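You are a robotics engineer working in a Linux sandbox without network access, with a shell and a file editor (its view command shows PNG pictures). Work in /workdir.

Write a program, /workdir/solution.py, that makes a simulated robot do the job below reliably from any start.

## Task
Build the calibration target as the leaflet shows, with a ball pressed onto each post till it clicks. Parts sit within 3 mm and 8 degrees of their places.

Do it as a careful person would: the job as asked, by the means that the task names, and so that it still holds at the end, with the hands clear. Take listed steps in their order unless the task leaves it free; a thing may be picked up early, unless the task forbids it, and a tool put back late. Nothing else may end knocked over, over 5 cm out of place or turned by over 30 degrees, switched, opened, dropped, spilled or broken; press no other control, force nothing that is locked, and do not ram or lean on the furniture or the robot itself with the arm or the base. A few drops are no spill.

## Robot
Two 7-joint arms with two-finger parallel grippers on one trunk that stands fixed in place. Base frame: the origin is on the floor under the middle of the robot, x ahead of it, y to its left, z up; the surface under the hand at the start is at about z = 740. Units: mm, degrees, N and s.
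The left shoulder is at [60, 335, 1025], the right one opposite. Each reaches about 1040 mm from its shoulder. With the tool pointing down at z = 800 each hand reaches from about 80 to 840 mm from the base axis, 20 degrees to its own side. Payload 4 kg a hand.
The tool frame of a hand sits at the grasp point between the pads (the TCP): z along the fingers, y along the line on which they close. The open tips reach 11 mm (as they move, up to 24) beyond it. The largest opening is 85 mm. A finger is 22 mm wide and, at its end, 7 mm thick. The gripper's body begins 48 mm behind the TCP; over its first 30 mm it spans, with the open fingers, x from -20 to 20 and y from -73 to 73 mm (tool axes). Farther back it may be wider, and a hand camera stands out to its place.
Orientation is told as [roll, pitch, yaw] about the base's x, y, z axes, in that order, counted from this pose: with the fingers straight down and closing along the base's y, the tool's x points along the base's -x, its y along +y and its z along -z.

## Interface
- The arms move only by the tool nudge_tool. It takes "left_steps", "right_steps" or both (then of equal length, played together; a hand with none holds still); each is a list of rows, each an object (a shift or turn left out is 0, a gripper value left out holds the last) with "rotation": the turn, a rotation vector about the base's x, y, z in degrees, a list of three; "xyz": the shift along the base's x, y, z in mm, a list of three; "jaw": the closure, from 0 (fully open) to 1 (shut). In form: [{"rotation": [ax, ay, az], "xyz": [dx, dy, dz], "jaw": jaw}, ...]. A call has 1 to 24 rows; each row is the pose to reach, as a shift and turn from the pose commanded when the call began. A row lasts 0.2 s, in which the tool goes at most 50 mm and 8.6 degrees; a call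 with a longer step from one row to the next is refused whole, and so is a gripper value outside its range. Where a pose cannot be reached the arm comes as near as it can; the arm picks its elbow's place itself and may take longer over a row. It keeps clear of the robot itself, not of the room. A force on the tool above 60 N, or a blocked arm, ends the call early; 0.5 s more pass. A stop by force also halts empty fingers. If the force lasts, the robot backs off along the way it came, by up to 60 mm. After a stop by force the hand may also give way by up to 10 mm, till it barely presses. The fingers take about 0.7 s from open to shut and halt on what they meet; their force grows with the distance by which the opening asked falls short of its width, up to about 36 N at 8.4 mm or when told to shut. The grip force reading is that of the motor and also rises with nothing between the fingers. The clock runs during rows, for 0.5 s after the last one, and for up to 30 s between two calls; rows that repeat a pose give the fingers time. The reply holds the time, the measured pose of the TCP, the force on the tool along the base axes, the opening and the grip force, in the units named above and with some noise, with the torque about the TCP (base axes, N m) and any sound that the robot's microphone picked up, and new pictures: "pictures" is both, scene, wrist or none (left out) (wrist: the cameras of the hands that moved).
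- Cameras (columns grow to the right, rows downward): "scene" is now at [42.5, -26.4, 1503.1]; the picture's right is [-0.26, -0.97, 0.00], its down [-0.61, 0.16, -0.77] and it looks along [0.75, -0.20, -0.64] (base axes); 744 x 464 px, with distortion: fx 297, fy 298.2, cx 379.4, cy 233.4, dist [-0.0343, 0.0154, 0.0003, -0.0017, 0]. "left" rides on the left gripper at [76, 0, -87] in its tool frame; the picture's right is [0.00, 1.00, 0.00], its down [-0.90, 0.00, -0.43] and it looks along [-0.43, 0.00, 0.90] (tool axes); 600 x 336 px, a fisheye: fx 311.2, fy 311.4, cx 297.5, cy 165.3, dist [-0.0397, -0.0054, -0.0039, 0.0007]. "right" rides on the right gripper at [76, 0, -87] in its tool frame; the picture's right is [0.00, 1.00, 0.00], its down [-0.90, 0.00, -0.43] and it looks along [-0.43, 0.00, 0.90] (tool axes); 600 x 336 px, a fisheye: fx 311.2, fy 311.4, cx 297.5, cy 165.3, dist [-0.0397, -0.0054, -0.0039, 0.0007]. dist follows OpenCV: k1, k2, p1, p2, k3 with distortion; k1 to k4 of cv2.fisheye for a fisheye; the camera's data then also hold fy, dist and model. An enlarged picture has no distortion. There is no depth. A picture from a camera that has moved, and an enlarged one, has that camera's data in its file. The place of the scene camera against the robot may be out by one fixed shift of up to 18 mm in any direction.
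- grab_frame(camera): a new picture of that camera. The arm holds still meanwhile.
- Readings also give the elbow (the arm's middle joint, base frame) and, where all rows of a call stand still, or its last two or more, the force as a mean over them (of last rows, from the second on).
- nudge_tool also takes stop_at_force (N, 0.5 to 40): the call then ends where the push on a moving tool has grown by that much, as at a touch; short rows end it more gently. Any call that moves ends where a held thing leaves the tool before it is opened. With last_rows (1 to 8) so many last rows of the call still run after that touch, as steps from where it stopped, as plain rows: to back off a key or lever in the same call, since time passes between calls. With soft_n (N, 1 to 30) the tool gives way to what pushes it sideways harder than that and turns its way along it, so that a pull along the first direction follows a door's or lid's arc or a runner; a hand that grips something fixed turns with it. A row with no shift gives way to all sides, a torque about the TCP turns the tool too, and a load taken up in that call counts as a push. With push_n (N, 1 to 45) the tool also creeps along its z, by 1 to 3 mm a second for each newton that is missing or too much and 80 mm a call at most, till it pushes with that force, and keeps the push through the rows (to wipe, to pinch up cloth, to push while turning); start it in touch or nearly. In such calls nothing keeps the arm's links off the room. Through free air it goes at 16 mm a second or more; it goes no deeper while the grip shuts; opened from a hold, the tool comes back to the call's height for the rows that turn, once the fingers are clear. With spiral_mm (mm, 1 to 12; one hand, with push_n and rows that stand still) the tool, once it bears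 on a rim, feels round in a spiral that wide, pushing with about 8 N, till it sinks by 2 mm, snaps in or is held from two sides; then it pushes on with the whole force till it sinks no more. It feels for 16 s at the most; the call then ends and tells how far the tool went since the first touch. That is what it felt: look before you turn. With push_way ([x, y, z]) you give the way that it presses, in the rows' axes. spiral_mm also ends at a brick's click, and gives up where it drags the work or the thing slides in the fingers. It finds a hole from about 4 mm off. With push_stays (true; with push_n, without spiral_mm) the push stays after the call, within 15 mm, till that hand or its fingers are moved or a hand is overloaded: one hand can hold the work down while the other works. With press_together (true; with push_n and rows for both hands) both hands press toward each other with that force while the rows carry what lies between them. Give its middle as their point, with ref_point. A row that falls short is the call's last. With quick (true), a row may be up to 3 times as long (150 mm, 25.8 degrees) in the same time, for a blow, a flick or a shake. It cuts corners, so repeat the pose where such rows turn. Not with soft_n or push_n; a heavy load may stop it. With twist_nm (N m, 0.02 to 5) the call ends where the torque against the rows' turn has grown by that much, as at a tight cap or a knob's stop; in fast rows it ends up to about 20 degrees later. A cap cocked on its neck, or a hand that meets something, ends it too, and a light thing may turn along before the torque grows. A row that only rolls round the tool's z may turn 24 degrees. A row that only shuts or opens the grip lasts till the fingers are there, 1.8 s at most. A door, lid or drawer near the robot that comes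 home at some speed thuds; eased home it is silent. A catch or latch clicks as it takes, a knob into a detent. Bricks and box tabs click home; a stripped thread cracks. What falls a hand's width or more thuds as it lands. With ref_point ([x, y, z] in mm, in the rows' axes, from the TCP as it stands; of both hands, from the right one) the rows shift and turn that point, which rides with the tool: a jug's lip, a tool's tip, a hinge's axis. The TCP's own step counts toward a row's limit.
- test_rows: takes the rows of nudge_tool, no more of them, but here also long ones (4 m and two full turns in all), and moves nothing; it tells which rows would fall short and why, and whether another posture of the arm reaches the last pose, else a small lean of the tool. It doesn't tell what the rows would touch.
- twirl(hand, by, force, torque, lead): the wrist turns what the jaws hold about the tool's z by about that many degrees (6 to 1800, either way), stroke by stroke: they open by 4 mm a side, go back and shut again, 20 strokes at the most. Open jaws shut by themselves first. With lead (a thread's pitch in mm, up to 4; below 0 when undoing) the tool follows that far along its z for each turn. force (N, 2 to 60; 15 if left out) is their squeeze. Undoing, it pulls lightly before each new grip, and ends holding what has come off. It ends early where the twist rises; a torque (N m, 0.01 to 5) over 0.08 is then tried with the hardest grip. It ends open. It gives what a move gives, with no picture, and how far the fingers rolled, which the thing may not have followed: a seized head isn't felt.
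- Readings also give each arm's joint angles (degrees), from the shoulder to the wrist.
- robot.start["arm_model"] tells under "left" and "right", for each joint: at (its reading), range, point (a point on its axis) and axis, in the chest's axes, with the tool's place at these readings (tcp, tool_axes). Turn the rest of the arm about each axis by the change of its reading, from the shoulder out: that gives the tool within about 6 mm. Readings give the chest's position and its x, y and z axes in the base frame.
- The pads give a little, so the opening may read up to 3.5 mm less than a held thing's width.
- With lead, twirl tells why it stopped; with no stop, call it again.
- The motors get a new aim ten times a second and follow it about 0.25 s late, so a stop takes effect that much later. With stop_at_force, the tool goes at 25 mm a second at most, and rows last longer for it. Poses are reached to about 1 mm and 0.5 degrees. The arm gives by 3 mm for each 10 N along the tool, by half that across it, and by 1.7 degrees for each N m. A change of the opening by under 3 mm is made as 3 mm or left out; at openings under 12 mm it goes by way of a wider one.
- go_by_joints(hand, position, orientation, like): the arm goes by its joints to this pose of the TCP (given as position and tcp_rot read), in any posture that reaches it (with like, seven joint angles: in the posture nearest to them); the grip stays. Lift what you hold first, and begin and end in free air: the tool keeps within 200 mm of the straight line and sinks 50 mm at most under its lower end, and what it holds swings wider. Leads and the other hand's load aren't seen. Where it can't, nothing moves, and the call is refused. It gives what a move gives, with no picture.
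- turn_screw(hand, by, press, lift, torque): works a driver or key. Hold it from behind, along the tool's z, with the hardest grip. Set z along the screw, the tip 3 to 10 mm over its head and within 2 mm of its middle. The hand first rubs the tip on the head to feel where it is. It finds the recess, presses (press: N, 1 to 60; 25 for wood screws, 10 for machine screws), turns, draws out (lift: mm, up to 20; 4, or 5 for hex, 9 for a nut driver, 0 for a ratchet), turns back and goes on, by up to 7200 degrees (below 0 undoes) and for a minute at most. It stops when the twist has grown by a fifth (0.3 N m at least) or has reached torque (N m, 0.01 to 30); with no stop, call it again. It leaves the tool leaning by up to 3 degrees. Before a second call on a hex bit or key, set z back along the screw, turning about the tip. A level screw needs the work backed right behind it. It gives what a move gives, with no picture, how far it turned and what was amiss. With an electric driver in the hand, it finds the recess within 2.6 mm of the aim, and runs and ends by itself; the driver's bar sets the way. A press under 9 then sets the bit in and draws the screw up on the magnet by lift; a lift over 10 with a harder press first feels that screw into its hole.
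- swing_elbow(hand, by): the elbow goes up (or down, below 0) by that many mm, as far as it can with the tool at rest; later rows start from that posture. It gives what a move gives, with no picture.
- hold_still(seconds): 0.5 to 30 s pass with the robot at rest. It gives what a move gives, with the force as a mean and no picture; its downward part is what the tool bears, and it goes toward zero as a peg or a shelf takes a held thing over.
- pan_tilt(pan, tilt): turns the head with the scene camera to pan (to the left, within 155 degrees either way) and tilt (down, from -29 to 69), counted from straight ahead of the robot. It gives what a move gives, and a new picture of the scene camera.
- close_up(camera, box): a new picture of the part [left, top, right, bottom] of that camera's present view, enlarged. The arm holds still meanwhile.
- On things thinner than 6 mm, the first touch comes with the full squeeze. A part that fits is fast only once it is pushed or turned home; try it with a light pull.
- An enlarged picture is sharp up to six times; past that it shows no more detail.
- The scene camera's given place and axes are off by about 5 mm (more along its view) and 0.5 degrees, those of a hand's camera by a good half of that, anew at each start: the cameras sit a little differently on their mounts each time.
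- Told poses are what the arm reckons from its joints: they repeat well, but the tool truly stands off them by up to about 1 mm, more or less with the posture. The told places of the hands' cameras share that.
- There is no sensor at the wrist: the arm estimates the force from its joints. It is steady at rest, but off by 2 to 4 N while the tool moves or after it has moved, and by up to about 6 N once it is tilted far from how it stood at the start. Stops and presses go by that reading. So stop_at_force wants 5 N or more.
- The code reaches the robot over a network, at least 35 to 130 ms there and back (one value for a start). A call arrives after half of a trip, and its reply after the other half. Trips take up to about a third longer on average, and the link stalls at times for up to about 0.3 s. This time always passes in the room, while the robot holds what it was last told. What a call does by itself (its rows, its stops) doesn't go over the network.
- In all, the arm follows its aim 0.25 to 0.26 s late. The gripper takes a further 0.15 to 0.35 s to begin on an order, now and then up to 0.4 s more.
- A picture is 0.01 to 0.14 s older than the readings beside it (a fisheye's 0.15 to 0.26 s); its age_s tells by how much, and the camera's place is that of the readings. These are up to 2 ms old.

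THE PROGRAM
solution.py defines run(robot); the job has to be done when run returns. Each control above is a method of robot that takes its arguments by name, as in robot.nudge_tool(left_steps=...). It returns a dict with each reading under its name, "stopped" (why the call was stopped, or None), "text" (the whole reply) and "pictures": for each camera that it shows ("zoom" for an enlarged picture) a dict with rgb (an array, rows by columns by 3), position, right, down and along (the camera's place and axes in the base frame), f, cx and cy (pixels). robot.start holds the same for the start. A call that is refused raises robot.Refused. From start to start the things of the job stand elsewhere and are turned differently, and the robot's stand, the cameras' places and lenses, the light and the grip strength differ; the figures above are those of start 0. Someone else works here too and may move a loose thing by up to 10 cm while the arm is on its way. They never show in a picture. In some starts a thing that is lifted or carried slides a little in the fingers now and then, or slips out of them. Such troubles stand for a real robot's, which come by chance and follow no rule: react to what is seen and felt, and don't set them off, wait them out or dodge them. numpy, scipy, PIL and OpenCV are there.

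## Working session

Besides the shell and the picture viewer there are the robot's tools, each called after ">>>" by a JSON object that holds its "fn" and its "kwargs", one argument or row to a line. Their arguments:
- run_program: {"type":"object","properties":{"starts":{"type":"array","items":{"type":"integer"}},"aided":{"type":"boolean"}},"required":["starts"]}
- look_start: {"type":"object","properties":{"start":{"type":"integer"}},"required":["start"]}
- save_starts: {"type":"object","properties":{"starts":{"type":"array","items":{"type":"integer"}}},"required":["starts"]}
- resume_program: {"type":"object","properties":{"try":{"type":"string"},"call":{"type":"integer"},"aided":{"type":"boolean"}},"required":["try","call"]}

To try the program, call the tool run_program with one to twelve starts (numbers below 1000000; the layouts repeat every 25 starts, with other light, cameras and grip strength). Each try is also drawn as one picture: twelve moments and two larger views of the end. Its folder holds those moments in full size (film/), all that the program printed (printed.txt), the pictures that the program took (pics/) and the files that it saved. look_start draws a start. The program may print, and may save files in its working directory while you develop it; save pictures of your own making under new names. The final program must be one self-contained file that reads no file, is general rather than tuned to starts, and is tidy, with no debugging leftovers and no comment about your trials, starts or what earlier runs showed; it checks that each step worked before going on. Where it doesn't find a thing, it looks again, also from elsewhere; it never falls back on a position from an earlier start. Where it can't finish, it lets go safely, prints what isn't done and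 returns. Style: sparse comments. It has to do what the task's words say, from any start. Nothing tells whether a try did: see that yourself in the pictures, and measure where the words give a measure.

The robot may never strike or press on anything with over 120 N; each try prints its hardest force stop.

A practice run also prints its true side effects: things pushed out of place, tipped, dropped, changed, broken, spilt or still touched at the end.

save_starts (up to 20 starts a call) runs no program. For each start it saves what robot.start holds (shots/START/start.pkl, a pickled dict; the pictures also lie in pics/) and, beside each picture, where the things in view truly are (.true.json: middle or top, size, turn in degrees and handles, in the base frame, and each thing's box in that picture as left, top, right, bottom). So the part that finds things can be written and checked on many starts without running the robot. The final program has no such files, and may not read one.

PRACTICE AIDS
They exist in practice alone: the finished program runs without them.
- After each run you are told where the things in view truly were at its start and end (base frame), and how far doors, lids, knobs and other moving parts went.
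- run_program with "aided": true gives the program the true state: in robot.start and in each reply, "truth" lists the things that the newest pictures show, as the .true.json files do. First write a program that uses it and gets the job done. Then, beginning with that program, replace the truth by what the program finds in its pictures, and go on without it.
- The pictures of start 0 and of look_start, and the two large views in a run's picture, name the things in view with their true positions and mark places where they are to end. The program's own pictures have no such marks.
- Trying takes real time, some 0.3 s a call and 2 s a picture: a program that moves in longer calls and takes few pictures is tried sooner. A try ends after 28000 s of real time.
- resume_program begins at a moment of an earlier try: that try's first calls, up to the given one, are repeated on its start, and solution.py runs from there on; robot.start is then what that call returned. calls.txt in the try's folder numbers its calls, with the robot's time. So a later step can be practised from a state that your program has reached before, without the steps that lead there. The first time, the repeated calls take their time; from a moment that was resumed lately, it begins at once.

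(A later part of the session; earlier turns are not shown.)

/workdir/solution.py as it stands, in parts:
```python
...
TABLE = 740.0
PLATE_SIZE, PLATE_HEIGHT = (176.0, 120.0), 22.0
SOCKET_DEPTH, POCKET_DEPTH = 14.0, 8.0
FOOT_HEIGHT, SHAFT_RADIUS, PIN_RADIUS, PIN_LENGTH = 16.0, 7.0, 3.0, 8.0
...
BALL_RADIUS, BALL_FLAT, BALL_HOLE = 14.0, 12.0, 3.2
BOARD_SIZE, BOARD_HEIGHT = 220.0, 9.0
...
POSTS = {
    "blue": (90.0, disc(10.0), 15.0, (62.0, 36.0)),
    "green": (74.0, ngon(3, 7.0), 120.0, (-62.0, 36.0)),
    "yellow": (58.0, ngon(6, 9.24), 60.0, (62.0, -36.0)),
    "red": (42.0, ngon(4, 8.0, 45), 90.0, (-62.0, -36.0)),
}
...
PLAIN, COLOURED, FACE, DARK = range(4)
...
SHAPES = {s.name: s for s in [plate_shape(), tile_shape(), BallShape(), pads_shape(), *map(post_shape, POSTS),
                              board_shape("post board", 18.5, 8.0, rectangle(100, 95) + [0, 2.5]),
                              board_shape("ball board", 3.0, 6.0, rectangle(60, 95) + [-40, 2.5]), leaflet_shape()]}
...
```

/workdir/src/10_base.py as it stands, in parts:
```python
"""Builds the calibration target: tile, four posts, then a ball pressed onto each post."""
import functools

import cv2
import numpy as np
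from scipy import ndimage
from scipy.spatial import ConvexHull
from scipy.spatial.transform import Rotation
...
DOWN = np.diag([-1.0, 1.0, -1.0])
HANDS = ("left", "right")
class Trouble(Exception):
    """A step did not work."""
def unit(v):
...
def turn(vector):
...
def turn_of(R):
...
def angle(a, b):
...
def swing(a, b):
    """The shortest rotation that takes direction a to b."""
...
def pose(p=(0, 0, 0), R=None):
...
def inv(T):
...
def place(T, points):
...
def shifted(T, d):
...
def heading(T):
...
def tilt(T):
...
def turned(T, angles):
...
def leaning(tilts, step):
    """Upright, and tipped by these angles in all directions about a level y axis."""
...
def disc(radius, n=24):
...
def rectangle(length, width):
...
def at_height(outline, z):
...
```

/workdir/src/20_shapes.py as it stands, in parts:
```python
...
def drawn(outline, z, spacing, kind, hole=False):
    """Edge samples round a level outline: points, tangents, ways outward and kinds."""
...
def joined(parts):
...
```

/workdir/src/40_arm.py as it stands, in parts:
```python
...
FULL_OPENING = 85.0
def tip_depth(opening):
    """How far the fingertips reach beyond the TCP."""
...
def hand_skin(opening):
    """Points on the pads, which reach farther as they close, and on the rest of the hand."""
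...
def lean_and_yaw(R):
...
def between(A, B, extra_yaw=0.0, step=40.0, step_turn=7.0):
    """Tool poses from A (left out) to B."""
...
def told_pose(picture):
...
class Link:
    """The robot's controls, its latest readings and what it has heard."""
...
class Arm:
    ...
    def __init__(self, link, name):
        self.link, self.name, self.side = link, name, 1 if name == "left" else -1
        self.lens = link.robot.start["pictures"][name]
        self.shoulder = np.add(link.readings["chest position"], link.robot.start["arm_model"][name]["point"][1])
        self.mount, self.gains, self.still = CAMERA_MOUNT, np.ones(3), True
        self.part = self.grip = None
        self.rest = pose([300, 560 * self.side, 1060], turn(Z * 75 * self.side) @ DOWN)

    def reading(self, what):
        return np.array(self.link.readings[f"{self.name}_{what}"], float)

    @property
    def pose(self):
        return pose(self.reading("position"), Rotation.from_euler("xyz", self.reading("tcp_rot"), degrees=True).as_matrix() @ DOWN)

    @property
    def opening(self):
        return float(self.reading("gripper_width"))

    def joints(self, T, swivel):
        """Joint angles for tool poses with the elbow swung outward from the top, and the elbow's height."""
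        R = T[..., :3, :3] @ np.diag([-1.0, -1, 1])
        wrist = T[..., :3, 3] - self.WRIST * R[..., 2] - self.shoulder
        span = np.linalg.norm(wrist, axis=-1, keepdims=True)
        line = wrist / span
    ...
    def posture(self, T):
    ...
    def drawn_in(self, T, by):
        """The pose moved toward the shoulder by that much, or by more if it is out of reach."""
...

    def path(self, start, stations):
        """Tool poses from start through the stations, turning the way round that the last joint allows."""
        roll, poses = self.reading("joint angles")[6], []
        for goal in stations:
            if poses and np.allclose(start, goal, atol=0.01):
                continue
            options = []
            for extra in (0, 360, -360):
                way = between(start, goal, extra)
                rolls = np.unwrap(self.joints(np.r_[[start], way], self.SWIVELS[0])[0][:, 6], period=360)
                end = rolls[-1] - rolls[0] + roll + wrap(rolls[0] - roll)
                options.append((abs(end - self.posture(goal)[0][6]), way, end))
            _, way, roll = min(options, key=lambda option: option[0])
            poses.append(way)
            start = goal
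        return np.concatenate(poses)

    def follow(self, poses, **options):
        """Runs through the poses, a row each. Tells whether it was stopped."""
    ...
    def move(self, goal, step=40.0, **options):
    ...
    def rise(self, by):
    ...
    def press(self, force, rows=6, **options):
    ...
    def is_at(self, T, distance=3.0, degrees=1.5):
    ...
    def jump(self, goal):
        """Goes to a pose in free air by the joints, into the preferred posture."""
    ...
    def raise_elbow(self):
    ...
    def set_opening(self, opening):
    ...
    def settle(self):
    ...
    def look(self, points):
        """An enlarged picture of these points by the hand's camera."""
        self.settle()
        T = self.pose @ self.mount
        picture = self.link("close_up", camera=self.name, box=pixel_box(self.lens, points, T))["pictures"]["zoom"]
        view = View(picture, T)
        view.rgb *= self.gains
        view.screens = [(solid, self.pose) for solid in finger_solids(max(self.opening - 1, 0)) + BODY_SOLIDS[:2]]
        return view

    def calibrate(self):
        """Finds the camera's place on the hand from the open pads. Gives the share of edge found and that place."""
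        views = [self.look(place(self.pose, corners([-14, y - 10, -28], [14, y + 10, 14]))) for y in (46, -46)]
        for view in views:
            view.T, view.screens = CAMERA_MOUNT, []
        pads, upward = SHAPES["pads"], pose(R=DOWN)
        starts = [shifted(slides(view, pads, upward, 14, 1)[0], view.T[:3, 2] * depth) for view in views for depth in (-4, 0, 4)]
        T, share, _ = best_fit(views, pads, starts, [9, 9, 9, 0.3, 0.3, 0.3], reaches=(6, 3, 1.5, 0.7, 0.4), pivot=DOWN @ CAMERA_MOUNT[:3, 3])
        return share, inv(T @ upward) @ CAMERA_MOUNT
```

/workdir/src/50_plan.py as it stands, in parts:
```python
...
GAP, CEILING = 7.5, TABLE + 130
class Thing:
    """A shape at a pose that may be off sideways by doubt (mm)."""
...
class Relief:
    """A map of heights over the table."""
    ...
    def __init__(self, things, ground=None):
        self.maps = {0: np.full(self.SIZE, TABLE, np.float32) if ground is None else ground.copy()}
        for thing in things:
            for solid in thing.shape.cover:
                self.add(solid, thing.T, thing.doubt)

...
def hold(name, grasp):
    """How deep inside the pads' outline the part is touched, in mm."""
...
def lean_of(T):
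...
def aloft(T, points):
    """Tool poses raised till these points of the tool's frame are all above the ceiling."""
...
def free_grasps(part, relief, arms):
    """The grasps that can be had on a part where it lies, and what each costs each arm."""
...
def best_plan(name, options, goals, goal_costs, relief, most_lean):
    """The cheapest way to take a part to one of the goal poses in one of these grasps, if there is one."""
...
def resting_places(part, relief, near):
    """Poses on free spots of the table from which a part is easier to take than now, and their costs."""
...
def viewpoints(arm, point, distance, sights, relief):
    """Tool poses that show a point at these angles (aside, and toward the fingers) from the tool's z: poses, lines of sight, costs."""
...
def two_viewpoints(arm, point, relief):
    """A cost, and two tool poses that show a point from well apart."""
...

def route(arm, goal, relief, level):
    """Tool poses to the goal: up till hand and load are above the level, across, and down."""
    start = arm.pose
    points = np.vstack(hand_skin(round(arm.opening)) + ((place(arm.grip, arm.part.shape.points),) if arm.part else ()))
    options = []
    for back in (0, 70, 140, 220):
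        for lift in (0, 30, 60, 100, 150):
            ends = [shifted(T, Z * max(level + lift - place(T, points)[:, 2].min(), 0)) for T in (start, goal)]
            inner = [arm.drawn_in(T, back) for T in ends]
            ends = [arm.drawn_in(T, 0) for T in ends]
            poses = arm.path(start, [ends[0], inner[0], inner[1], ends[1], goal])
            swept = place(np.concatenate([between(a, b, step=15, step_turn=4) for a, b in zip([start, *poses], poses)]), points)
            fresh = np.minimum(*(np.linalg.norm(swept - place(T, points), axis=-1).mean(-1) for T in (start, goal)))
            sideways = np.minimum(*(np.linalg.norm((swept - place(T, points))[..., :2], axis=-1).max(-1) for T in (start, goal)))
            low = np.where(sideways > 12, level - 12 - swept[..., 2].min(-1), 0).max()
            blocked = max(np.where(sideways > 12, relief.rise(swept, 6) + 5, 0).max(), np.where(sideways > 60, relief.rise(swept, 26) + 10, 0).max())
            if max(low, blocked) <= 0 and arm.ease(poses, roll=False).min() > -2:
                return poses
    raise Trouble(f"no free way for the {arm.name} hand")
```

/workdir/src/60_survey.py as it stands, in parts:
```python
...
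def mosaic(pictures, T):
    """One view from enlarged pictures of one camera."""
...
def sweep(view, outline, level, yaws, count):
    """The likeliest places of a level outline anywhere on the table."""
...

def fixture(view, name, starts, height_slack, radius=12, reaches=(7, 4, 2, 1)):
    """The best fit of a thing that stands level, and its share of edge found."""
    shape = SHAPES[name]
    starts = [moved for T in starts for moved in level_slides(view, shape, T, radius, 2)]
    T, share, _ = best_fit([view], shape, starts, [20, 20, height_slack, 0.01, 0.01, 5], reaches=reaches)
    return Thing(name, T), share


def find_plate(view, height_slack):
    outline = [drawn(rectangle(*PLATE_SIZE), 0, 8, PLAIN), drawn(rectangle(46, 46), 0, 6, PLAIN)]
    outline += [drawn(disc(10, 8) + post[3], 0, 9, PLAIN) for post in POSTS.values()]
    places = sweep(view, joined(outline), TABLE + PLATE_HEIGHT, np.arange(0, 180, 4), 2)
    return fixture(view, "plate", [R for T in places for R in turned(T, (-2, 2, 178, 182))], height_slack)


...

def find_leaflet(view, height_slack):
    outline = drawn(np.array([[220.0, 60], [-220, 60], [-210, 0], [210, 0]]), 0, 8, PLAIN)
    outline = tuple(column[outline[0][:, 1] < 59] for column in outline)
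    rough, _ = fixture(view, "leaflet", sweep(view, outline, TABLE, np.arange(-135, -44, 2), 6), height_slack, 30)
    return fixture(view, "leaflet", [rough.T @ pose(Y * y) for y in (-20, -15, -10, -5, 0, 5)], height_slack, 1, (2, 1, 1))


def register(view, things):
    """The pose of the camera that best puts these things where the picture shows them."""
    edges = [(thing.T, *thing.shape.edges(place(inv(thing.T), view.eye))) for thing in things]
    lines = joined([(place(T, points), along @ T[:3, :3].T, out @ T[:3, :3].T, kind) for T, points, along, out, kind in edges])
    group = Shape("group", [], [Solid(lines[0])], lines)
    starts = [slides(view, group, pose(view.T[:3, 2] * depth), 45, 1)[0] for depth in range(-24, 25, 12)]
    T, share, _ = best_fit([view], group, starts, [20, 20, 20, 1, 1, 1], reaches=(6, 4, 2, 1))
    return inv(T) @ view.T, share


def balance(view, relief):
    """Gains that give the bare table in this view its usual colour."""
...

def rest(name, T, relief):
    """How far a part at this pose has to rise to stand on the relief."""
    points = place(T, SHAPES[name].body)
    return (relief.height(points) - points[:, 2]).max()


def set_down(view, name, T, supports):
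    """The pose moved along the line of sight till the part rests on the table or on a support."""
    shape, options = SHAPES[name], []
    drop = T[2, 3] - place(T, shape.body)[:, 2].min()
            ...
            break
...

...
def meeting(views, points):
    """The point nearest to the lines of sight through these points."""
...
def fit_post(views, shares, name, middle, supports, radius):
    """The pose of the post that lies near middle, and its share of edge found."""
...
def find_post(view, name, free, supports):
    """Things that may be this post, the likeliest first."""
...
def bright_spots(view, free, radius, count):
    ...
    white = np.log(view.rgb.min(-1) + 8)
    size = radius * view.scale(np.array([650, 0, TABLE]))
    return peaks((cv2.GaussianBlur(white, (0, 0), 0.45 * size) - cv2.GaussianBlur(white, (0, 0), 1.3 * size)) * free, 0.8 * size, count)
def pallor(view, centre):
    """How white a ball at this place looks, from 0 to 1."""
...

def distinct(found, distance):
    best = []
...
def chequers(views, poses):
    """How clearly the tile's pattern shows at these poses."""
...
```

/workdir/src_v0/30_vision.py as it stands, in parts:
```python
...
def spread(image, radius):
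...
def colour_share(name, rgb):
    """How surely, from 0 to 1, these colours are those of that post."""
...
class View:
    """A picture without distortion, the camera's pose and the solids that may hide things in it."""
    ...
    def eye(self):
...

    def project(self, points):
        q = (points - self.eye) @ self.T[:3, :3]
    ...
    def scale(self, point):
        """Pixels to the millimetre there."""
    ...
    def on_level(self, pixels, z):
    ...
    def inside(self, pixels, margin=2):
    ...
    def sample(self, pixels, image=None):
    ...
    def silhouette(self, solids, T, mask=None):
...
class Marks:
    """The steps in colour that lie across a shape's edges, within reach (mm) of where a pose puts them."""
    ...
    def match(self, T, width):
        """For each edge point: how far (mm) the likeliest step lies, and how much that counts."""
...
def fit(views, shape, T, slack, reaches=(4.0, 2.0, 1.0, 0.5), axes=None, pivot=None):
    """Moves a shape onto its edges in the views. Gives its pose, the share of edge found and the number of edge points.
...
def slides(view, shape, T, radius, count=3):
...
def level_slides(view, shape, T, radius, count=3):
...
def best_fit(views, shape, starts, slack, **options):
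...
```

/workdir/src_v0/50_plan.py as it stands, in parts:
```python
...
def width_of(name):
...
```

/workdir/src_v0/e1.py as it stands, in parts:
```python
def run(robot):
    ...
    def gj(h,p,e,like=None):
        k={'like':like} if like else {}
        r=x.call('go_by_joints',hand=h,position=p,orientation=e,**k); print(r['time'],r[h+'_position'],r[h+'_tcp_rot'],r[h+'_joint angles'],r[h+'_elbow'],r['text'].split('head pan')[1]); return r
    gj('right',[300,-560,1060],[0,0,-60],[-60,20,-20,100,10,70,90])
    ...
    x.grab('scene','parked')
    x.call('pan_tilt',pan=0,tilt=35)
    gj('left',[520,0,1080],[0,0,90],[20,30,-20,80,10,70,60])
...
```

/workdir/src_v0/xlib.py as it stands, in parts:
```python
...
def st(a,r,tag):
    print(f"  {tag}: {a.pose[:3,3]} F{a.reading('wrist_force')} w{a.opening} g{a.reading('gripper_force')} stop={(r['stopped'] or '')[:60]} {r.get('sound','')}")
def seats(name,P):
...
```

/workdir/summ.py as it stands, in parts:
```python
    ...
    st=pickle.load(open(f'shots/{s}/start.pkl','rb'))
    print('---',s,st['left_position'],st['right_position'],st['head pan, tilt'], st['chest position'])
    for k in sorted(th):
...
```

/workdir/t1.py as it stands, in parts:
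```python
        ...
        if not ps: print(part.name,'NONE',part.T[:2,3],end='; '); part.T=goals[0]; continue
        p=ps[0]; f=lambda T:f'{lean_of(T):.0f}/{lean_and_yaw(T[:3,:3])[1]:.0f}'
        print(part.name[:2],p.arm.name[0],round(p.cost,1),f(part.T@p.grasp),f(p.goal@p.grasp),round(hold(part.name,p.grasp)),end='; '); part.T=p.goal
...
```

```bash
cd /workdir && python3 - <<'E'
p='src/60_survey.py'; s=open(p).read()
a=s.index('def find_plate('); b=s.index('def find_leaflet(')
s=s[:a]+'''def plate_places(view):
    outline = [drawn(rectangle(*PLATE_SIZE), 0, 8, PLAIN), drawn(rectangle(46, 46), 0, 6, PLAIN)]
    outline += [drawn(disc(10, 8) + post[3], 0, 9, PLAIN) for post in POSTS.values()]
    return sweep(view, joined(outline), TABLE + PLATE_HEIGHT, np.arange(0, 180, 4), 4)


def board_places(view):
    outline = drawn(rectangle(BOARD_SIZE, BOARD_SIZE), 0, 10, PLAIN)
    return [shifted(T, -Z * BOARD_HEIGHT) for T in sweep(view, outline, TABLE + BOARD_HEIGHT, np.arange(0, 90, 3), 4)]


'''+s[b:]
s=s.replace('''def fixture(view, name, starts, height_slack, radius=12, reaches=(7, 4, 2, 1)):
    """The best fit of a thing that stands level, and its share of edge found."""
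    shape = SHAPES[name]
    starts = [moved for T in starts for moved in level_slides(view, shape, T, radius, 2)]
    T, share, _ = best_fit([view], shape, starts, [20, 20, height_slack, 0.01, 0.01, 5], reaches=reaches)
    return Thing(name, T), share
''','''def fixture(view, name, starts, radius, reaches=(7, 4, 2, 1)):
    """The share of edge found for the best fit of a thing that stands level, and that thing."""
    shape = SHAPES[name]
    starts = [moved for T in starts for moved in level_slides(view, shape, T, radius, 2)]
    T, share, _ = best_fit([view], shape, starts, [20, 20, 0.01, 0.002, 0.002, 5], reaches=reaches)
    return share, Thing(name, T)
''')
a=s.index('def find_leaflet('); b=s.index('def register(')
s=s[:a]+'''def find_leaflet(view):
    outline = drawn(np.array([[220.0, 60], [-220, 60], [-210, 0], [210, 0]]), 0, 8, PLAIN)
    outline = tuple(column[outline[0][:, 1] < 59] for column in outline)
    _, rough = fixture(view, "leaflet", sweep(view, outline, TABLE, np.arange(-135, -44, 2), 6), 30)
    return fixture(view, "leaflet", [rough.T @ pose(Y * y) for y in (-20, -15, -10, -5, 0, 5)], 1, (2, 1, 1))


'''+s[b:]
a=s.index('def rest('); b=s.index('def set_down(')
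s=s[:a]+'''def foreign(view, known):
    """Where the view shows large things other than the table and those that are known."""
    tint = np.log(cv2.GaussianBlur(view.rgb, (0, 0), 1.5) + 8) - np.log(WOOD + 8)
    plain = (np.abs(tint[..., 0] - tint[..., 2]) < 0.16) & (np.abs(tint[..., 0] - tint[..., 1]) < 0.09)
    size = 32 * view.scale(view.aim)
    return spread(1 - spread((plain | (spread(known, 4) > 0)).astype(np.uint8), size), size + 2)


def hull_of(view, mask):
    """A map of how high the things in the mask, or beyond the view, may stand."""
    xy = np.stack(np.mgrid[:Relief.SIZE[0]:5, :Relief.SIZE[1]:5], -1) * Relief.CELL + Relief.CORNER + 4
    standing, ground = xy[..., 0] > 300, np.full(xy.shape[:2], TABLE, np.float32)
    for z in np.arange(TABLE, TABLE + 270, 15):
        pixels = view.project(np.dstack([xy, np.full(xy.shape[:2], z)]))
        standing &= (view.sample(pixels, mask) > 0) | ~view.inside(pixels)
        ground[standing] = z + 15
    return ground.repeat(5, 0).repeat(5, 1)


'''+s[b:]
s=s.replace("view.scale(np.array([650, 0, TABLE]))","view.scale(view.aim)")
s=s.replace('''def distinct(''','''def hole_contrast(views, centre, ways):
    """How clearly a dark hole shows in a ball with its flat facing these ways."""
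    frames = np.array([swing(Z, way) for way in ways])
    marks = at_height(np.vstack([disc(1.8, 8), disc(5.0, 12)]), BALL_FLAT)
    total = 0
    for view in views:
        grey = view.sample(view.project(place(pose(centre, frames), marks)), np.log(view.rgb.mean(-1) + 8))
        facing = np.sum(ways * unit(view.eye - centre - BALL_FLAT * ways), -1)
        contrast = np.percentile(grey[:, 8:], 20, axis=1) - grey[:, :8].mean(1)
        total = total + np.where(facing > 0.12, np.minimum(contrast, 0.5) - 0.08, 0)
    return total


def fit_ball(views, middle):
    """The pose of the ball that lies near middle, and its share of edge found."""
    shape = SHAPES["ball"]
    options = [[T[:3, 3] for T in slides(view, shape, pose(middle), 16, 3)] for view in views]
    starts = [pose(meeting(views, points)) for points in itertools.product(*options)]
    T, share, _ = best_fit(views, shape, starts, [4, 4, 4, 0.01, 0.01, 0.01], reaches=(3, 1.5, 0.7))
    ways = np.array([-R[:, 2] for R in leaning(range(48, 181, 4), 4)])
    contrast = hole_contrast(views, T[:3, 3], ways)
    note("hole", contrast.max().round(2), angle(ways[contrast.argmax()], -Z).round(), T[:3, 3])
    if contrast.max() > 0.1:
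        T = pose(T[:3, 3], swing(-Z, ways[contrast.argmax()]))
    return T, share


def distinct(''')
open(p,'w').write(s)
p='src/10_base.py'; s=open(p).read()
s=s.replace("import functools\n","import functools\nimport itertools\n").replace("from scipy import ndimage\n","")
open(p,'w').write(s)
p='src/30_vision.py'; s=open(p).read()
s=s.replace('''    def project(self''','''    @property
    def aim(self):
        """The point of the table in the middle of the picture."""
        return self.on_level(np.array(self.rgb.shape[1::-1]) / 2, TABLE)

    def project(self''')
open(p,'w').write(s)
E
cat > src/70_bench.py <<'E'


# ---------------------------------------------------------------- keeping track of the bench

SEATS = ("tile", "blue", "green", "yellow", "red", "red ball", "yellow ball", "green ball", "blue ball")


def part_for(seat):
    return seat.split()[-1]


def seat_poses(seat):
    """The poses on the plate at which a part sits in that seat."""
    if seat == "tile":
        return pose(-Z * POCKET_DEPTH)[None]
    length, _, symmetry, socket = POSTS[seat.split()[0]]
    height, step = (length - PIN_LENGTH + BALL_FLAT, 15) if part_for(seat) == "ball" else (0, symmetry)
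    return pose([*socket, height - SOCKET_DEPTH], turn(np.arange(0, 360, step)[:, None] * Z))


def level_fit(view, thing, radius, twist=4.0):
    """Refits a thing at its height and tilt. Gives its pose, the share of edge found and the number of edge points."""
    starts = [thing.T] + level_slides(view, thing.shape, thing.T, radius, 2)
    return best_fit([view], thing.shape, starts, [4, 4, 0.3, 0.01, 0.01, 0.01 if thing.name == "ball" else twist], reaches=(3, 1.5, 0.8, 0.5))


class Bench:
    """What is known of the things on the table, and the looks and moves that keep it up to date."""

    def __init__(self, robot):
        self.link = Link(robot)
        self.arms = [Arm(self.link, name) for name in HANDS]
        self.plate = self.leaflet = self.ground = None
        self.boards, self.loose, self.seated, self.misses = [], [], {}, []
        self.scene_fix = np.eye(4)

    def supports(self):
        return [self.plate] * bool(self.plate) + self.boards

    def mounted(self):
        return [Thing(part_for(seat), self.plate.T @ T) for seat, T in self.seated.items()]

    def things(self):
        return self.supports() + [self.leaflet] * bool(self.leaflet) + self.mounted() + self.loose

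    def relief(self, *without):
        return Relief([thing for thing in self.things() if thing not in without], self.ground)

    def wanted(self, name):
        """How many of these parts have to lie loose."""
        held = sum(arm.part.name == name for arm in self.arms if arm.part)
        return sum(part_for(seat) == name and seat not in self.seated for seat in SEATS) - held

    def go(self, arm, goal, level=CEILING):
        """Moves one hand through free air, with the other one out of its way."""
        for other in self.arms:
            if other is not arm and goal is not arm.rest:
                self.park(other)
        for attempt in range(3):
            if arm.is_at(goal):
                return
            if attempt == 2:
                self.regain(arm)
            way = route(arm, goal, self.relief(), level, 20.0 if arm.part else 40.0)
            if arm.follow(way):
                raise Trouble(f"the {arm.name} hand was stopped on its way")
            arm.settle()
            note("go", arm.name, attempt, len(way), arm.is_at(goal), (arm.posture(arm.pose)[1] - arm.reading("elbow")[2]).round())
            arm.raise_elbow()
        if not arm.is_at(goal):
            raise Trouble(f"the {arm.name} hand cannot get there")

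    def regain(self, arm):
        """Takes an arm out of an awkward posture."""
        high = arm.drawn_in(shifted(arm.pose, Z * max(arm.rest[2, 3] - arm.pose[2, 3], 0)), 250)
        arm.follow(route(arm, high, self.relief(), CEILING, 20.0))
        arm.jump(arm.rest)

    def park(self, arm):
        self.go(arm, arm.rest)

    def scene(self, pan=0.0, down=51.0):
        """The head's view, with the hands out of it."""
        for arm in self.arms:
            self.park(arm)
        if np.abs(np.subtract(self.link.readings["head pan, tilt"], [pan, down])).max() > 0.5:
            self.link("pan_tilt", pan=pan, tilt=down)
        lens, tiles = self.link.robot.start["pictures"]["scene"], []
        for side in itertools.product((-1, 1), repeat=2):
            middle = [lens["cx"], lens["cy"]] + lens["f"] * np.multiply(side, [0.375, 0.22])
            half = lens["f"] * np.array([0.385, 0.24])
            box = np.clip(np.r_[middle - half, middle + half], 0, lens["rgb"].shape[1::-1] * 2)
            tiles.append(self.link("close_up", camera="scene", box=box.tolist())["pictures"]["zoom"])
        view = mosaic(tiles, told_pose(tiles[0]) @ self.scene_fix)
        view.rgb *= balance(view, self.relief())
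        return view

    def screened(self, view, subject):
        """The view, knowing which things may hide the subject."""
        things = [thing for thing in self.things() if thing not in self.loose or subject not in self.supports()]
        things = [thing for thing in things if np.linalg.norm(thing.middle - subject.middle) > 3 and thing not in self.boards]
        view.screens += [(solid, thing.T) for thing in things for solid in thing.shape.cover]
        view.screens += [(solid, arm.pose @ arm.grip) for arm in self.arms if arm.part and arm.part is not subject for solid in arm.part.shape.cover]
        return view

    def look(self, arm, thing, margin):
        return self.screened(arm.look(thing.box(margin)), thing)

    def overview(self, point, radius, arms=None):
        """Goes to see a piece of the table from above. Gives the arm and its view."""
        relief = self.relief()
        options = [(arm, *viewpoints(arm, point, 1.9 * radius, [(0, 22)], relief)) for arm in arms or self.arms]
        arm, T, _, _ = min(options, key=lambda option: option[3].min(initial=np.inf))
        if not len(T):
            raise Trouble("no hand can look there")
        self.go(arm, T[0])
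        return arm, arm.look(point + at_height(disc(radius, 8), 0))

    def prepare(self):
        """Calibrates the cameras and measures the things that lie under the parts."""
        view = self.scene()
        self.leaflet = find_leaflet(view)[1]
        self.leaflet.doubt = 30.0
        for arm in self.arms:
            self.calibrate(arm)
        self.find_plate(view)
        self.find_boards(view)
        T, share = register(view, self.supports())
        note("register", round(share, 2), T[:3, 3] - view.eye)
        self.scene_fix = inv(view.T) @ T
        view.T = T
        share, self.leaflet = find_leaflet(view)
        note("leaflet", round(share, 2), show(self.leaflet.T))
        return view

    def calibrate(self, arm):
        arm.set_opening(FULL_OPENING)
        results = []
        for x, y, yaw in ((380, 220, 90), (380, 360, 110), (420, 120, 60), (340, 420, 20)):
            self.go(arm, pose([x, y * arm.side, CEILING + 60], turn(Z * yaw * arm.side) @ DOWN))
            results.append(arm.calibrate())
            note("calibrate", arm.name, round(results[-1][0], 2), results[-1][1][:3, 3])
            if results[-1][0] > 0.7:
                break
        arm.mount = max(results, key=lambda result: result[0])[1]
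        view = arm.look(at_height(disc(120, 8), 0) + View({"rgb": np.zeros((2, 2, 3)), "f": 1, "cx": 1, "cy": 1}, arm.pose @ arm.mount).aim)
        gains = WOOD / np.median(view.rgb[:300].reshape(-1, 3), 0)
        arm.gains = gains / gains.mean()
        note("gains", arm.gains)

    def find_plate(self, scene):
        for rough in plate_places(scene):
            _, view = self.overview(rough[:3, 3], 150)
            share, plate = fixture(view, "plate", turned(rough, (-3, 3, 177, 183)), 45)
            note("plate", round(share, 2), show(plate.T))
            if share > 0.4:
                self.plate = plate
                return
        raise Trouble("the plate is not to be seen")

    def find_boards(self, scene):
        self.boards = []
        for rough in board_places(scene):
            names = [name for name in BOARDS if name not in [board.name for board in self.boards]]
            if names and np.linalg.norm(rough[:2, 3] - self.plate.T[:2, 3]) > 130:
                _, view = self.overview(rough[:3, 3], 175)
                fits = [fixture(view, name, turned(rough, range(0, 360, 90)), 45) for name in names]
                share, board = max(fits, key=lambda found: found[0])
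                note("board", [round(f[0], 2) for f in fits], board.name, show(board.T))
                self.boards += [board] * int(share > 0.4)

    def survey(self, view=None):
        """Brings all up to date from the head's view."""
        view = view or self.scene()
        self.loose = []
        if not self.stays(view, self.plate):
            self.find_plate(view)
        if not all([self.stays(view, board) for board in self.boards]):
            self.find_boards(view)
        if not self.stays(view, self.leaflet):
            self.leaflet = find_leaflet(view)[1]
        for seat, thing in zip(list(self.seated), self.mounted()):
            note("seated", seat, round(presence(view, thing), 2))
            if presence(view, thing) < 0.25:
                del self.seated[seat]
        self.ground = hull_of(view, self.spot(view))

    def stays(self, scene, thing):
        scene.screens = []
        T, share, _ = fit([self.screened(scene, thing)], thing.shape, thing.T, [3, 3, 0.01, 0.002, 0.002, 1], reaches=(3, 2, 1))
        scene.screens = []
        note("stays", thing.name, round(share, 2), (T[:3, 3] - thing.T[:3, 3]).round(1))
        return share > 0.35 and np.abs(place(T, thing.shape.points) - place(thing.T, thing.shape.points)).max() < 6

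    def spot(self, view):
        """Adds the loose parts that the view shows. Gives the mask of foreign things."""
        def cover(things, mask):
            for thing in things:
                view.silhouette(thing.shape.cover, thing.T, mask)
            return mask

        taken = cover([self.leaflet] + self.mounted() + self.loose, np.zeros(view.rgb.shape[:2], np.uint8))
        strange = foreign(view, cover(self.supports(), taken.copy()))
        level = view.on_level(np.stack(np.meshgrid(*map(np.arange, taken.shape[::-1])), -1), TABLE + 25)
        taken |= strange | (np.abs(level[..., 0] - 640) > 400) | (np.abs(level[..., 1]) > 800)
        for solid, T in view.screens:
            view.silhouette([solid], T, taken)
        supports = Relief(self.supports())
        for name in ("tile", *POSTS, "ball"):
            missing = self.wanted(name) - sum(thing.name == name for thing in self.loose)
            if missing > 0:
                free = 1 - spread(taken, 1)
                found = find_post(view, name, free, supports) if name in POSTS else FINDERS[name](view, free, supports)
                found = sorted([(score - 0.12 * self.missed(thing), score, thing) for score, thing in found], key=lambda item: -item[0])
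                note("spot", name, [(round(score, 2), thing.middle.round().tolist(), round(tilt(thing.T))) for _, score, thing in found[:missing + 1]])
                new = [thing for _, score, thing in found if score > {"tile": 0.4, "ball": 0.3}.get(name, 0.2)][:missing]
                self.loose += new
                cover(new, taken)
        return strange

    def missed(self, thing):
        return sum(name == thing.name and np.linalg.norm(middle - thing.middle) < 20 for name, middle in self.misses)

    def search(self, name):
        """The loose parts of that name. If none is known, it looks from elsewhere."""
        heads = [(35.0, 45.0), (-35.0, 45.0)]
        spots = [np.array([x, y, TABLE]) for y in (0, 280, -280, 560, -560) for x in (740, 450)]
        while not any(thing.name == name for thing in self.loose):
            if heads:
                self.spot(self.scene(*heads.pop(0)))
            elif spots:
                _, view = self.overview(spots.pop(0), 190)
                view.rgb *= balance(view, self.relief())
                self.spot(view)
            else:
                raise Trouble(f"no {name} part is to be found")
        return [thing for thing in self.loose if thing.name == name]

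    def inspect(self, part):
        """Measures a loose part from two sides."""
        relief = self.relief(part)
        arm, _, stations = min(((arm, *two_viewpoints(arm, part.middle, self.relief())) for arm in self.arms), key=lambda option: option[1])
        if not len(stations):
            raise Trouble(f"no hand can look at the {part.name} part")
        views, radius = [], np.linalg.norm(part.shape.points - part.shape.middle, axis=1).max() + 16
        for T in sorted(stations, key=lambda T: np.linalg.norm(T[:3, 3] - arm.pose[:3, 3])):
            self.go(arm, T)
            across = swing(Z, place(T, arm.mount[:3, 3]) - part.middle)[:, :2]
            views.append(self.screened(arm.look(part.middle + disc(radius, 8) @ across.T), part))
        if part.name == "ball":
            T, share = fit_ball(views, part.middle)
        elif part.name == "tile":
            starts = [part.T] + [T for view in views for T in level_slides(view, part.shape, part.T, 8, 1)]
            T, share, _ = best_fit(views, part.shape, starts, [4, 4, 4, 8, 8, 8])
        else:
            T, share = fit_post(views, [colour_share(part.name, view.rgb) for view in views], part.name, part.middle, None, 22)
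        note("inspect", part.name, arm.name, round(share, 2), show(T), "was", show(part.T))
        if share < 0.3:
            raise Trouble(f"the {part.name} part is not where it seemed")
        part.T, part.doubt = rested(part.shape, T, Relief(self.supports())), 0.0
E
cat > src/80_job.py <<'E'


# ---------------------------------------------------------------- the job

class Builder:
    def __init__(self, bench):
        self.bench, self.link = bench, bench.link

    def build(self):
        bench, tries = self.bench, dict.fromkeys(SEATS, 0)
        view = bench.prepare()
        while True:
            bench.survey(view)
            view = None
            seat = next((seat for seat in SEATS if seat not in bench.seated), None)
            if seat is None:
                return
            tries[seat] += 1
            if tries[seat] > 12:
                raise Trouble(f"too many tries at the {seat} part")
            note("====", seat, tries[seat])
            try:
                self.advance(seat)
            except Trouble as trouble:
                print(f"Trying again: {trouble}.")
                note("TROUBLE", trouble)
                self.free_hands()

    def advance(self, seat):
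        """Seats a part, or first puts it or its neighbour where it can be done."""
        bench = self.bench
        parts = bench.search(part_for(seat))
        part = min(parts, key=lambda part: self.trouble_with(part, seat))
        bench.misses.append((part.name, part.middle))
        bench.inspect(part)
        goals = bench.plate.T @ seat_poses(seat)
        if part.name != "ball" and any(sits_at(part, goal) for goal in goals):
            bench.seated[seat] = inv(bench.plate.T) @ next(goal for goal in goals if sits_at(part, goal))
            return
        plan = self.plan(part, goals, 0.0, 35) if tilt(part.T) < 35 else None
        if plan:
            self.pick(part, plan)
            self.insert(plan.arm, seat, inv(bench.plate.T) @ plan.goal)
            return
        neighbours = sorted(bench.loose, key=lambda other: np.linalg.norm(other.middle - part.middle))
        for other in neighbours:
            if other is part or (self.plan_aside(part, other) and self.plan_aside(other)):
                if other is not part:
                    bench.inspect(other)
                plan = self.plan_aside(other)
                if plan:
                    self.pick(other, plan)
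                    self.set_down(plan.arm, plan.goal)
                    return
        raise Trouble(f"the {part.name} part cannot be gripped where it lies")

    def trouble_with(self, part, seat):
        plan = self.plan(part, self.bench.plate.T @ seat_poses(seat), 0.0, 35)
        return (plan.cost if plan else 20) + 5 * self.bench.missed(part)

    def plan(self, part, goals, costs, most_lean, *without):
        bench = self.bench
        options = free_grasps(part, bench.relief(*without), bench.arms)
        return best_plan(part.name, options, goals, costs, bench.relief(part, *without), most_lean)

    def plan_aside(self, part, *without):
        return self.plan(part, *resting_places(part, self.bench.relief(part), part.middle), 62, *without)

    def replan(self, arm, goals, costs, most_lean):
        """The best of these goals for the part in the hand."""
        plan = best_plan(arm.part.name, [(arm, inv(arm.grip)[None], np.zeros(1))], goals, costs, self.bench.relief(), most_lean)
        if not plan:
            raise Trouble(f"the {arm.part.name} part cannot be put there in this grip")
        return plan.goal

    def follow_part(self, arm, part):
        """Checks that a part is still there, and corrects its pose."""
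        T, share, count = level_fit(self.bench.look(arm, part, 12), part, 5)
        note("follow", part.name, round(share, 2), count, (T[:3, 3] - part.T[:3, 3]).round(1), round(heading(T) - heading(part.T), 1))
        if count > 40:
            if share < 0.25:
                raise Trouble(f"the {part.name} part has been moved")
            part.T = T

    def lower(self, arm, goal):
        if arm.move(goal, step=10.0, stop_at_force=10):
            raise Trouble(f"the {arm.name} hand met something on its way down")

    def pick(self, part, plan):
        bench, arm, width = self.bench, plan.arm, width_of(part.name)
        note("pick", part.name, arm.name, round(plan.cost, 1), att(part.T @ plan.grasp), att(plan.goal @ plan.grasp), "hold", hold(part.name, plan.grasp).round(1), "goal", show(plan.goal))
        bench.go(arm, aloft(part.T @ plan.grasp, np.vstack(hand_skin(round(width + 2 * GAP)))))
        self.follow_part(arm, part)
        arm.set_opening(width + 2 * GAP)
        arm.move(shifted(part.T @ plan.grasp, Z * (arm.pose[2, 3] - (part.T @ plan.grasp)[2, 3])))
        self.lower(arm, shifted(part.T @ plan.grasp, Z * 22))
        self.follow_part(arm, part)
        arm.move(shifted(part.T @ plan.grasp, Z * 20))
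        self.lower(arm, part.T @ plan.grasp)
        arm.set_opening(0)
        arm.settle()
        note("shut", arm.opening, arm.reading("gripper_force"), arm.reading("wrist_force"))
        if abs(arm.opening - width + 0.5) > 2.5:
            arm.set_opening(min(max(width, arm.opening) + 2 * GAP, FULL_OPENING))
            raise Trouble(f"the fingers did not close well on the {part.name} part")
        arm.part, arm.grip = part, gripped(part, inv(arm.pose) @ part.T)
        bench.loose.remove(part)
        arm.rise(20)

    def check_grip(self, arm):
        """Measures how the part sits in the fingers."""
        arm.settle()
        part, axes = arm.part, arm.pose[:3, :3]
        part.T = arm.pose @ arm.grip
        views = [self.bench.look(arm, part, 10)]
        free = 0.01 if part.name == "ball" else 1.0
        T, share, _ = fit(views, part.shape, part.T, [0.6, 0.2, 0.3, 0.1 * free, 0.4 * free, 2 * free], reaches=(1.5, 0.8, 0.5), axes=axes)
        pinch = pose(Z * (tip_depth(arm.opening) - 7))
        starts = [shifted(arm.pose @ pinch @ pose(R=turn(Y * a)) @ inv(pinch) @ arm.grip, -Z * d)
                  for a in ((0,) if part.name == "ball" else (0, -8, 8)) for d in (0, 4, 8)]
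        slid, slid_share, _ = best_fit(views, part.shape, starts, [4, 0.2, 4, 0.1 * free, 8 * free, 5 * free], axes=axes)
        note("grip", part.name, round(share, 2), rel(arm, T), round(slid_share, 2), rel(arm, slid))
        part.T = slid if slid_share > share + 0.07 else T
        arm.grip = inv(arm.pose) @ part.T

    def carry(self, arm, goal, level):
        """Takes the held part to hang over the goal, above that level."""
        G = goal @ inv(arm.grip)
        points = np.vstack([*hand_skin(round(arm.opening)), place(arm.grip, arm.part.shape.points)])
        self.bench.go(arm, shifted(G, Z * max(level - place(G, points)[:, 2].min(), 25)), TABLE + 30)
        self.check_grip(arm)

    def follow_plate(self, arm):
        """Corrects the plate's pose. Tells whether it is still there."""
        plate = self.bench.plate
        T, share, count = level_fit(self.bench.look(arm, plate, 3), plate, 6, 2.0)
        note("plate", round(share, 2), count, (T[:3, 3] - plate.T[:3, 3]).round(1), round(heading(T) - heading(plate.T), 1))
        if share > 0.25:
            plate.T = T
        return share > 0.25

    def aim(self, arm, seat, sitting):
        """The held part's goal, as seen from close by."""
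        bench = self.bench
        if not self.follow_plate(arm):
            raise Trouble("the plate is not where it was")
        goal = bench.plate.T @ sitting
        if part_for(seat) == "ball":
            name = seat.split()[0]
            post = Thing(name, bench.plate.T @ bench.seated[name])
            T, share, count = fit([bench.look(arm, post, 6)], post.shape, post.T, [0.7, 0.7, 0.2, 0.1, 0.1, 2], reaches=(2, 1, 0.5))
            note("post", round(share, 2), count, (T[:3, 3] - post.T[:3, 3]).round(1))
            goal = shifted(goal, (T[:3, 3] - post.T[:3, 3]) * [1, 1, 0])
        return goal

    def insert(self, arm, seat, sitting):
        bench, name = self.bench, arm.part.name
        entry = {"tile": POCKET_DEPTH, "ball": PIN_LENGTH}.get(name, SOCKET_DEPTH)
        for _ in range(2):
            self.carry(arm, bench.plate.T @ sitting, max(thing.top for thing in [bench.plate] + bench.mounted()) + 20)
            if self.follow_plate(arm):
                break
            bench.find_plate(bench.scene())
            sitting = inv(bench.plate.T) @ self.replan(arm, bench.plate.T @ seat_poses(seat), 0.0, 40)
        else:
            raise Trouble("the plate is not to be seen")
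        for _ in range(3):
            G = bench.plate.T @ sitting @ inv(arm.grip)
            arm.move(shifted(G, Z * max(arm.pose[2, 3] - G[2, 3], entry + 14)), step=12.0)
            self.lower(arm, shifted(G, Z * (entry + 14)))
            self.check_grip(arm)
            goal = self.aim(arm, seat, sitting)
            if self.push_home(arm, goal, entry):
                break
            arm.rise(entry + 14)
        else:
            raise Trouble(f"the {name} part does not go in")
        clicked = "snap" in self.link.heard
        part = self.release(arm)
        if name == "ball" and not clicked:
            self.press_on(arm, goal)
        part.T = goal
        self.clear(arm)
        T, share, _ = fit([bench.look(arm, part, 12)], part.shape, goal, [3, 3, 0.5] + [0.01 if name == "ball" else 3] * 3, reaches=(3, 1.5, 0.8, 0.5))
        note("verify", round(share, 2), show(inv(goal) @ T))
        if share < 0.25 or not sits_at(Thing(name, T), goal):
            raise Trouble(f"the {name} part does not sit well")
        bench.seated[seat] = sitting

    def push_home(self, arm, goal, entry):
        """Lowers the held part into its seat and presses it. Tells whether it went all the way."""
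        def left():
            note("   left", ((arm.pose @ arm.grip)[:3, 3] - goal[:3, 3]).round(1), arm.reading("wrist_force"), self.link.heard.split())
            return (arm.pose @ arm.grip)[2, 3] - goal[2, 3]

        G = goal @ inv(arm.grip)
        arm.move(shifted(G, Z * (entry + 5)), step=12.0)
        self.link.heard = ""
        arm.move(shifted(G, -Z * 5), step=3.0, stop_at_force=8)
        if left() > entry / 2:
            arm.press(8)
        if left() > entry / 2:
            arm.press(12, spiral_mm=4)
        if left() > entry / 2:
            return False
        for force in (14, 18, 23) if arm.part.name == "ball" else (12,):
            if "snap" not in self.link.heard and left() > -6:
                arm.press(force, 4)
        left()
        if "snap" in self.link.heard:
            return True
        self.check_grip(arm)
        return left() < entry / 2

    def press_on(self, arm, ball):
        """Presses a ball with the shut fingertips till it clicks."""
        arm.rise(28)
        arm.set_opening(0)
        R = arm.pose[:3, :3]
        touch = pose(ball[:3, 3] - R[:, 2] * (BALL_RADIUS + tip_depth(0)), R)
        arm.move(shifted(touch, Z * 8), step=12.0)
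        arm.move(shifted(touch, -Z * 6), step=3.0, stop_at_force=8)
        for force in (22, 32, 42):
            if "snap" not in self.link.heard:
                arm.press(force, 4)
        note("press_on", self.link.heard.split())
        if "snap" not in self.link.heard:
            print("A ball gave no click, though it was pressed hard.")

    def set_down(self, arm, goal):
        self.carry(arm, goal, TABLE + 45)
        G = goal @ inv(arm.grip)
        arm.move(shifted(G, Z * (arm.pose[2, 3] - G[2, 3])), step=12.0)
        self.lower(arm, shifted(G, Z * 12))
        self.check_grip(arm)
        G = goal @ inv(arm.grip)
        arm.move(shifted(G, Z * 8), step=12.0)
        arm.move(shifted(G, -Z * 4), step=2.0, stop_at_force=6)
        note("set down", (arm.pose[:3, 3] - G[:3, 3]).round(1), arm.reading("wrist_force"))
        part = self.release(arm)
        part.T = goal
        self.bench.loose.append(part)
        self.clear(arm)

    def release(self, arm):
        part, arm.part = arm.part, None
        arm.set_opening(width_of(part.name) + 2 * GAP)
        return part

    def clear(self, arm):
        """Lifts an empty hand straight out, and opens it."""
        lowest = place(arm.pose, np.vstack(hand_skin(round(arm.opening))))[:, 2].min()
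        if lowest < CEILING:
            arm.move(arm.drawn_in(shifted(arm.pose, Z * (CEILING + 5 - lowest)), 0), step=15.0)
        arm.set_opening(FULL_OPENING)

    def free_hands(self):
        for arm in self.bench.arms:
            try:
                if arm.part:
                    arm.rise(25)
                    arm.part.T = arm.pose @ arm.grip
                    self.set_down(arm, self.replan(arm, *resting_places(arm.part, self.bench.relief(), arm.part.middle), 62))
            except Trouble as trouble:
                note("TROUBLE freeing", trouble)
                if arm.part:
                    arm.move(shifted(arm.pose, Z * (TABLE - arm.pose[2, 3])), step=5.0, stop_at_force=7)
                    self.release(arm)
            self.clear(arm)


def run(robot):
    bench = Bench(robot)
    builder = Builder(bench)
    try:
        builder.build()
    except Trouble as trouble:
        print(f"Stopped: {trouble}.")
        builder.free_hands()
        for arm in bench.arms:
            bench.park(arm)
    missing = [seat for seat in SEATS if seat not in bench.seated]
    print("Not done: " + ", ".join(missing) + "." if missing else "The calibration target is built.")
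E
python3 - <<'E'
p='/workdir/src/60_survey.py'; s=open(p).read()
s+='''


FINDERS = {"tile": find_tile, "ball": find_balls}


def presence(view, thing):
    """How well the view's colours suit a part at its pose, from 0 to 1."""
    if thing.name == "ball":
        return pallor(view, thing.middle)
    if thing.name == "tile":
        return float(chequers([view], shifted(thing.T, at_height(np.mgrid[-3:4, -3:4].reshape(2, -1).T, 0))).max())
    axis = place(thing.T, np.arange(SOCKET_DEPTH + 2, POSTS[thing.name][0] - PIN_LENGTH)[:, None] * Z)
    return 1.5 * np.mean(colour_share(thing.name, view.sample(view.project(axis)[None])) > 0.3)


def rested(shape, T, supports):
    """A measured pose, made to stand exactly on its support where it nearly does."""
    if tilt(T) < 3:
        T = pose(T[:3, 3], swing(T[:3, 2], Z) @ T[:3, :3])
    body = place(T, shape.body)
    sunk = (supports.height(body) - body[:, 2]).max()
    levels = TABLE + np.array([0, BOARD_HEIGHT, PLATE_HEIGHT]) - body[:, 2].min()
    sunk = levels[np.abs(levels).argmin()]
    return shifted(T, Z * sunk) if abs(sunk) < 2.5 and tilt(T) < 3 else T


def sits_at(part, goal):
    off = inv(goal) @ part.T
    return np.linalg.norm(place(off, part.shape.middle) - part.shape.middle) < 2.5 and tilt(off) < 4 and \\
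        (part.name in ("ball", "blue") or abs(heading(off)) < 7)


def gripped(part, T):
    """A part's pose in the tool's frame after the pads have centred and squared it."""
    R = T[:3, :3]
    if part.name == "tile":
        k = np.abs(R[1, :2]).argmax()
        R = swing(R[:, k] * np.sign(R[1, k]), Y) @ R
    elif part.name in POSTS:
        R = swing(R[:, 2], R[:, 2] * [1, 0, 1]) @ R
    middle = place(T, part.shape.middle) * [1, 0, 1]
    return pose(middle - R @ part.shape.middle, R)
'''
open(p,'w').write(s)
p='/workdir/src/50_plan.py'; s=open(p).read()
s=s.replace("def route(arm, goal, relief, level):","def route(arm, goal, relief, level, step):").replace("    options = []\n    for back","    for back")
s=s.replace("for lift in (0, 30, 60, 100, 150):","for lift in (0, 25, 50, 75, 105, 150):")
s=s.replace("arm.path(start, [ends[0], inner[0], inner[1], ends[1], goal])","arm.path(start, [ends[0], inner[0], inner[1], ends[1], goal], step)")
open(p,'w').write(s)
p='/workdir/src/40_arm.py'; s=open(p).read()
s=s.replace("def path(self, start, stations):","def path(self, start, stations, step):").replace("way = between(start, goal, extra)","way = between(start, goal, extra, step, step / 40 * 4 + 3)")
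open(p,'w').write(s)
E
cat > src/devlog.py <<'E'


import pickle as _pk, time as _tm
_N=[0,None,_tm.time()]
def show(T): return f"{T[:3,3].round(1)} yaw {heading(T):.1f} tilt {tilt(T):.1f}"
def att(T): return f"{lean_of(T):.0f}/{lean_and_yaw(T[:3,:3])[1]:.0f}"
def rel(arm,T):
    a=arm.pose; g=inv(a)@T; m=arm.part.shape.middle
    return f"{(place(g,m)-place(arm.grip,m)).round(1)}{turn_of(g[:3,:3]@arm.grip[:3,:3].T).round(1)}"
def note(*a):
    s=' '.join(map(str,(_N[0],*a))).replace('np.float64','').replace('np.float32','')
    if _N[1]: _N[1].write(s+'\n'); _N[1].flush()
    else: print(s)
class _Rec:
    def __init__(s,robot):
        s._r=robot; s.start=robot.start; s.Refused=robot.Refused; s._f=open('log.pkl','wb'); _pk.dump(robot.start,s._f); s._f.flush()
    def __getattr__(s,name):
        def call(**k):
            _N[0]+=1
            try: r=getattr(s._r,name)(**k)
            except s.Refused as e:
                _pk.dump((name,k,str(e)),s._f); s._f.flush(); raise
            q=dict(r)
            if q.get('pictures'): q['pictures']={c:{a:b for a,b in p.items() if a!='rgb'} for c,p in r['pictures'].items()}
            _pk.dump((name,k,q),s._f); s._f.flush(); return r
        return call
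_run=run
def run(robot):
    np.set_printoptions(precision=2,suppress=True,linewidth=200,legacy='1.25')
    _N[1]=open('notes.txt','w')
    _run(_Rec(robot))
    note('real',round(_tm.time()-_N[2]),'cpu',round(_tm.process_time()))
E
cat > dbg.py <<'E'
import pickle,numpy as np,cv2,glob,sys,json,os,time
for f in sorted(glob.glob('/workdir/src/[1-8]*.py'))+['/workdir/src/devlog.py']: exec(compile(open(f).read(),f,'exec'))
np.set_printoptions(precision=2,suppress=True,linewidth=200,legacy='1.25')
told=told_pose
def overlay(view,shape,T,img=None,k=1):
    if img is None: img=cv2.resize(np.clip(view.rgb*1.1,0,255).astype(np.uint8),None,fx=k,fy=k,interpolation=cv2.INTER_CUBIC)
    m=Marks(view,shape,T,0.8)
    if m.count:
        miss,v=m.match(T,max(.45,1.3/m.scale))
        for p,w in zip(m.pixels,v):
            cv2.circle(img,tuple(np.round(((p+.5)*k-.5)*8).astype(int)),10,(0,255,0) if w>.5 else (255,0,255),-1,cv2.LINE_AA,3)
    return img
def sheet(ims,cols,out='/workdir/pics/m.png',size=None,labels=None):
    ims=[np.clip(i,0,255).astype(np.uint8) for i in ims]
    if size: ims=[cv2.resize(i,(size,int(size*i.shape[0]/i.shape[1])),interpolation=cv2.INTER_AREA) for i in ims]
    h=max(i.shape[0] for i in ims); w=max(i.shape[1] for i in ims); rows=-(-len(ims)//cols)
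    W=np.zeros((h*rows,w*cols,3),np.uint8)
    for k,i in enumerate(ims):
        i=np.ascontiguousarray(i)
        if labels: cv2.putText(i,str(labels[k]),(3,14),0,.45,(255,255,0),1)
        W[k//cols*h:k//cols*h+i.shape[0],k%cols*w:k%cols*w+i.shape[1]]=i
    cv2.imwrite(out,W[...,::-1])
def rundir(d): return sorted(glob.glob(f'/workdir/runs/{d}'))[-1]
def load(d):
    f=open(rundir(d)+'/log.pkl','rb'); out=[]
    try:
        while True: out.append(pickle.load(f))
    except EOFError: pass
    return out[0],out[1:]
def pic(d,n,cam='zoom'): return cv2.imread(f'{rundir(d)}/pics/{n:03d}_{cam}.png')[...,::-1].copy()
def tcp(r,h): return pose(r[h+'_position'],Rotation.from_euler('xyz',r[h+'_tcp_rot'],degrees=True).as_matrix()@DOWN)
def true_things(s):
    th={}
    for c in ['scene','left','right']:
        for t in json.load(open(f'/workdir/shots/{s%25}/pics/000_{c}.true.json'))['things']: th[(t['name'],tuple(t['centre']))]=t
    return list(th.values())
class End(BaseException): pass
class Replay:
    """Serves a run's recorded replies in order."""
    class Refused(Exception): pass
    def __init__(s,d,upto=1e9): s.d=d; s.start,s.calls=load(d); s.upto=upto; _N[0]=0
    def __getattr__(s,name):
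        def call(**k):
            if _N[0]>=min(s.upto,len(s.calls)): raise End()
            nm,kk,r=s.calls[_N[0]]; _N[0]+=1
            if nm!=name: print('DIVERGED at',_N[0],nm,name); raise End()
            if isinstance(r,str): raise s.Refused(r)
            for c,p in (r.get('pictures') or {}).items(): p['rgb']=pic(s.d,_N[0],c)
            return r
        return call
def replay(d,upto=1e9):
    b=Bench(Replay(d,upto))
    try: Builder(b).build()
    except End: pass
    return b
def pics(d,ns,cols=4,size=450): sheet([pic(d,n) for n in ns],cols,size=size,labels=ns)
E
./mk.sh; python3 -c "import numpy; print(numpy.__version__)"; ls runs/010_start7/pics | sed -n 9,14p
```

```text
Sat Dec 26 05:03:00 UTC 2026
2.3.5
010_zoom.json
010_zoom.png
011_zoom.json
011_zoom.png
012_zoom.json
012_zoom.png
```

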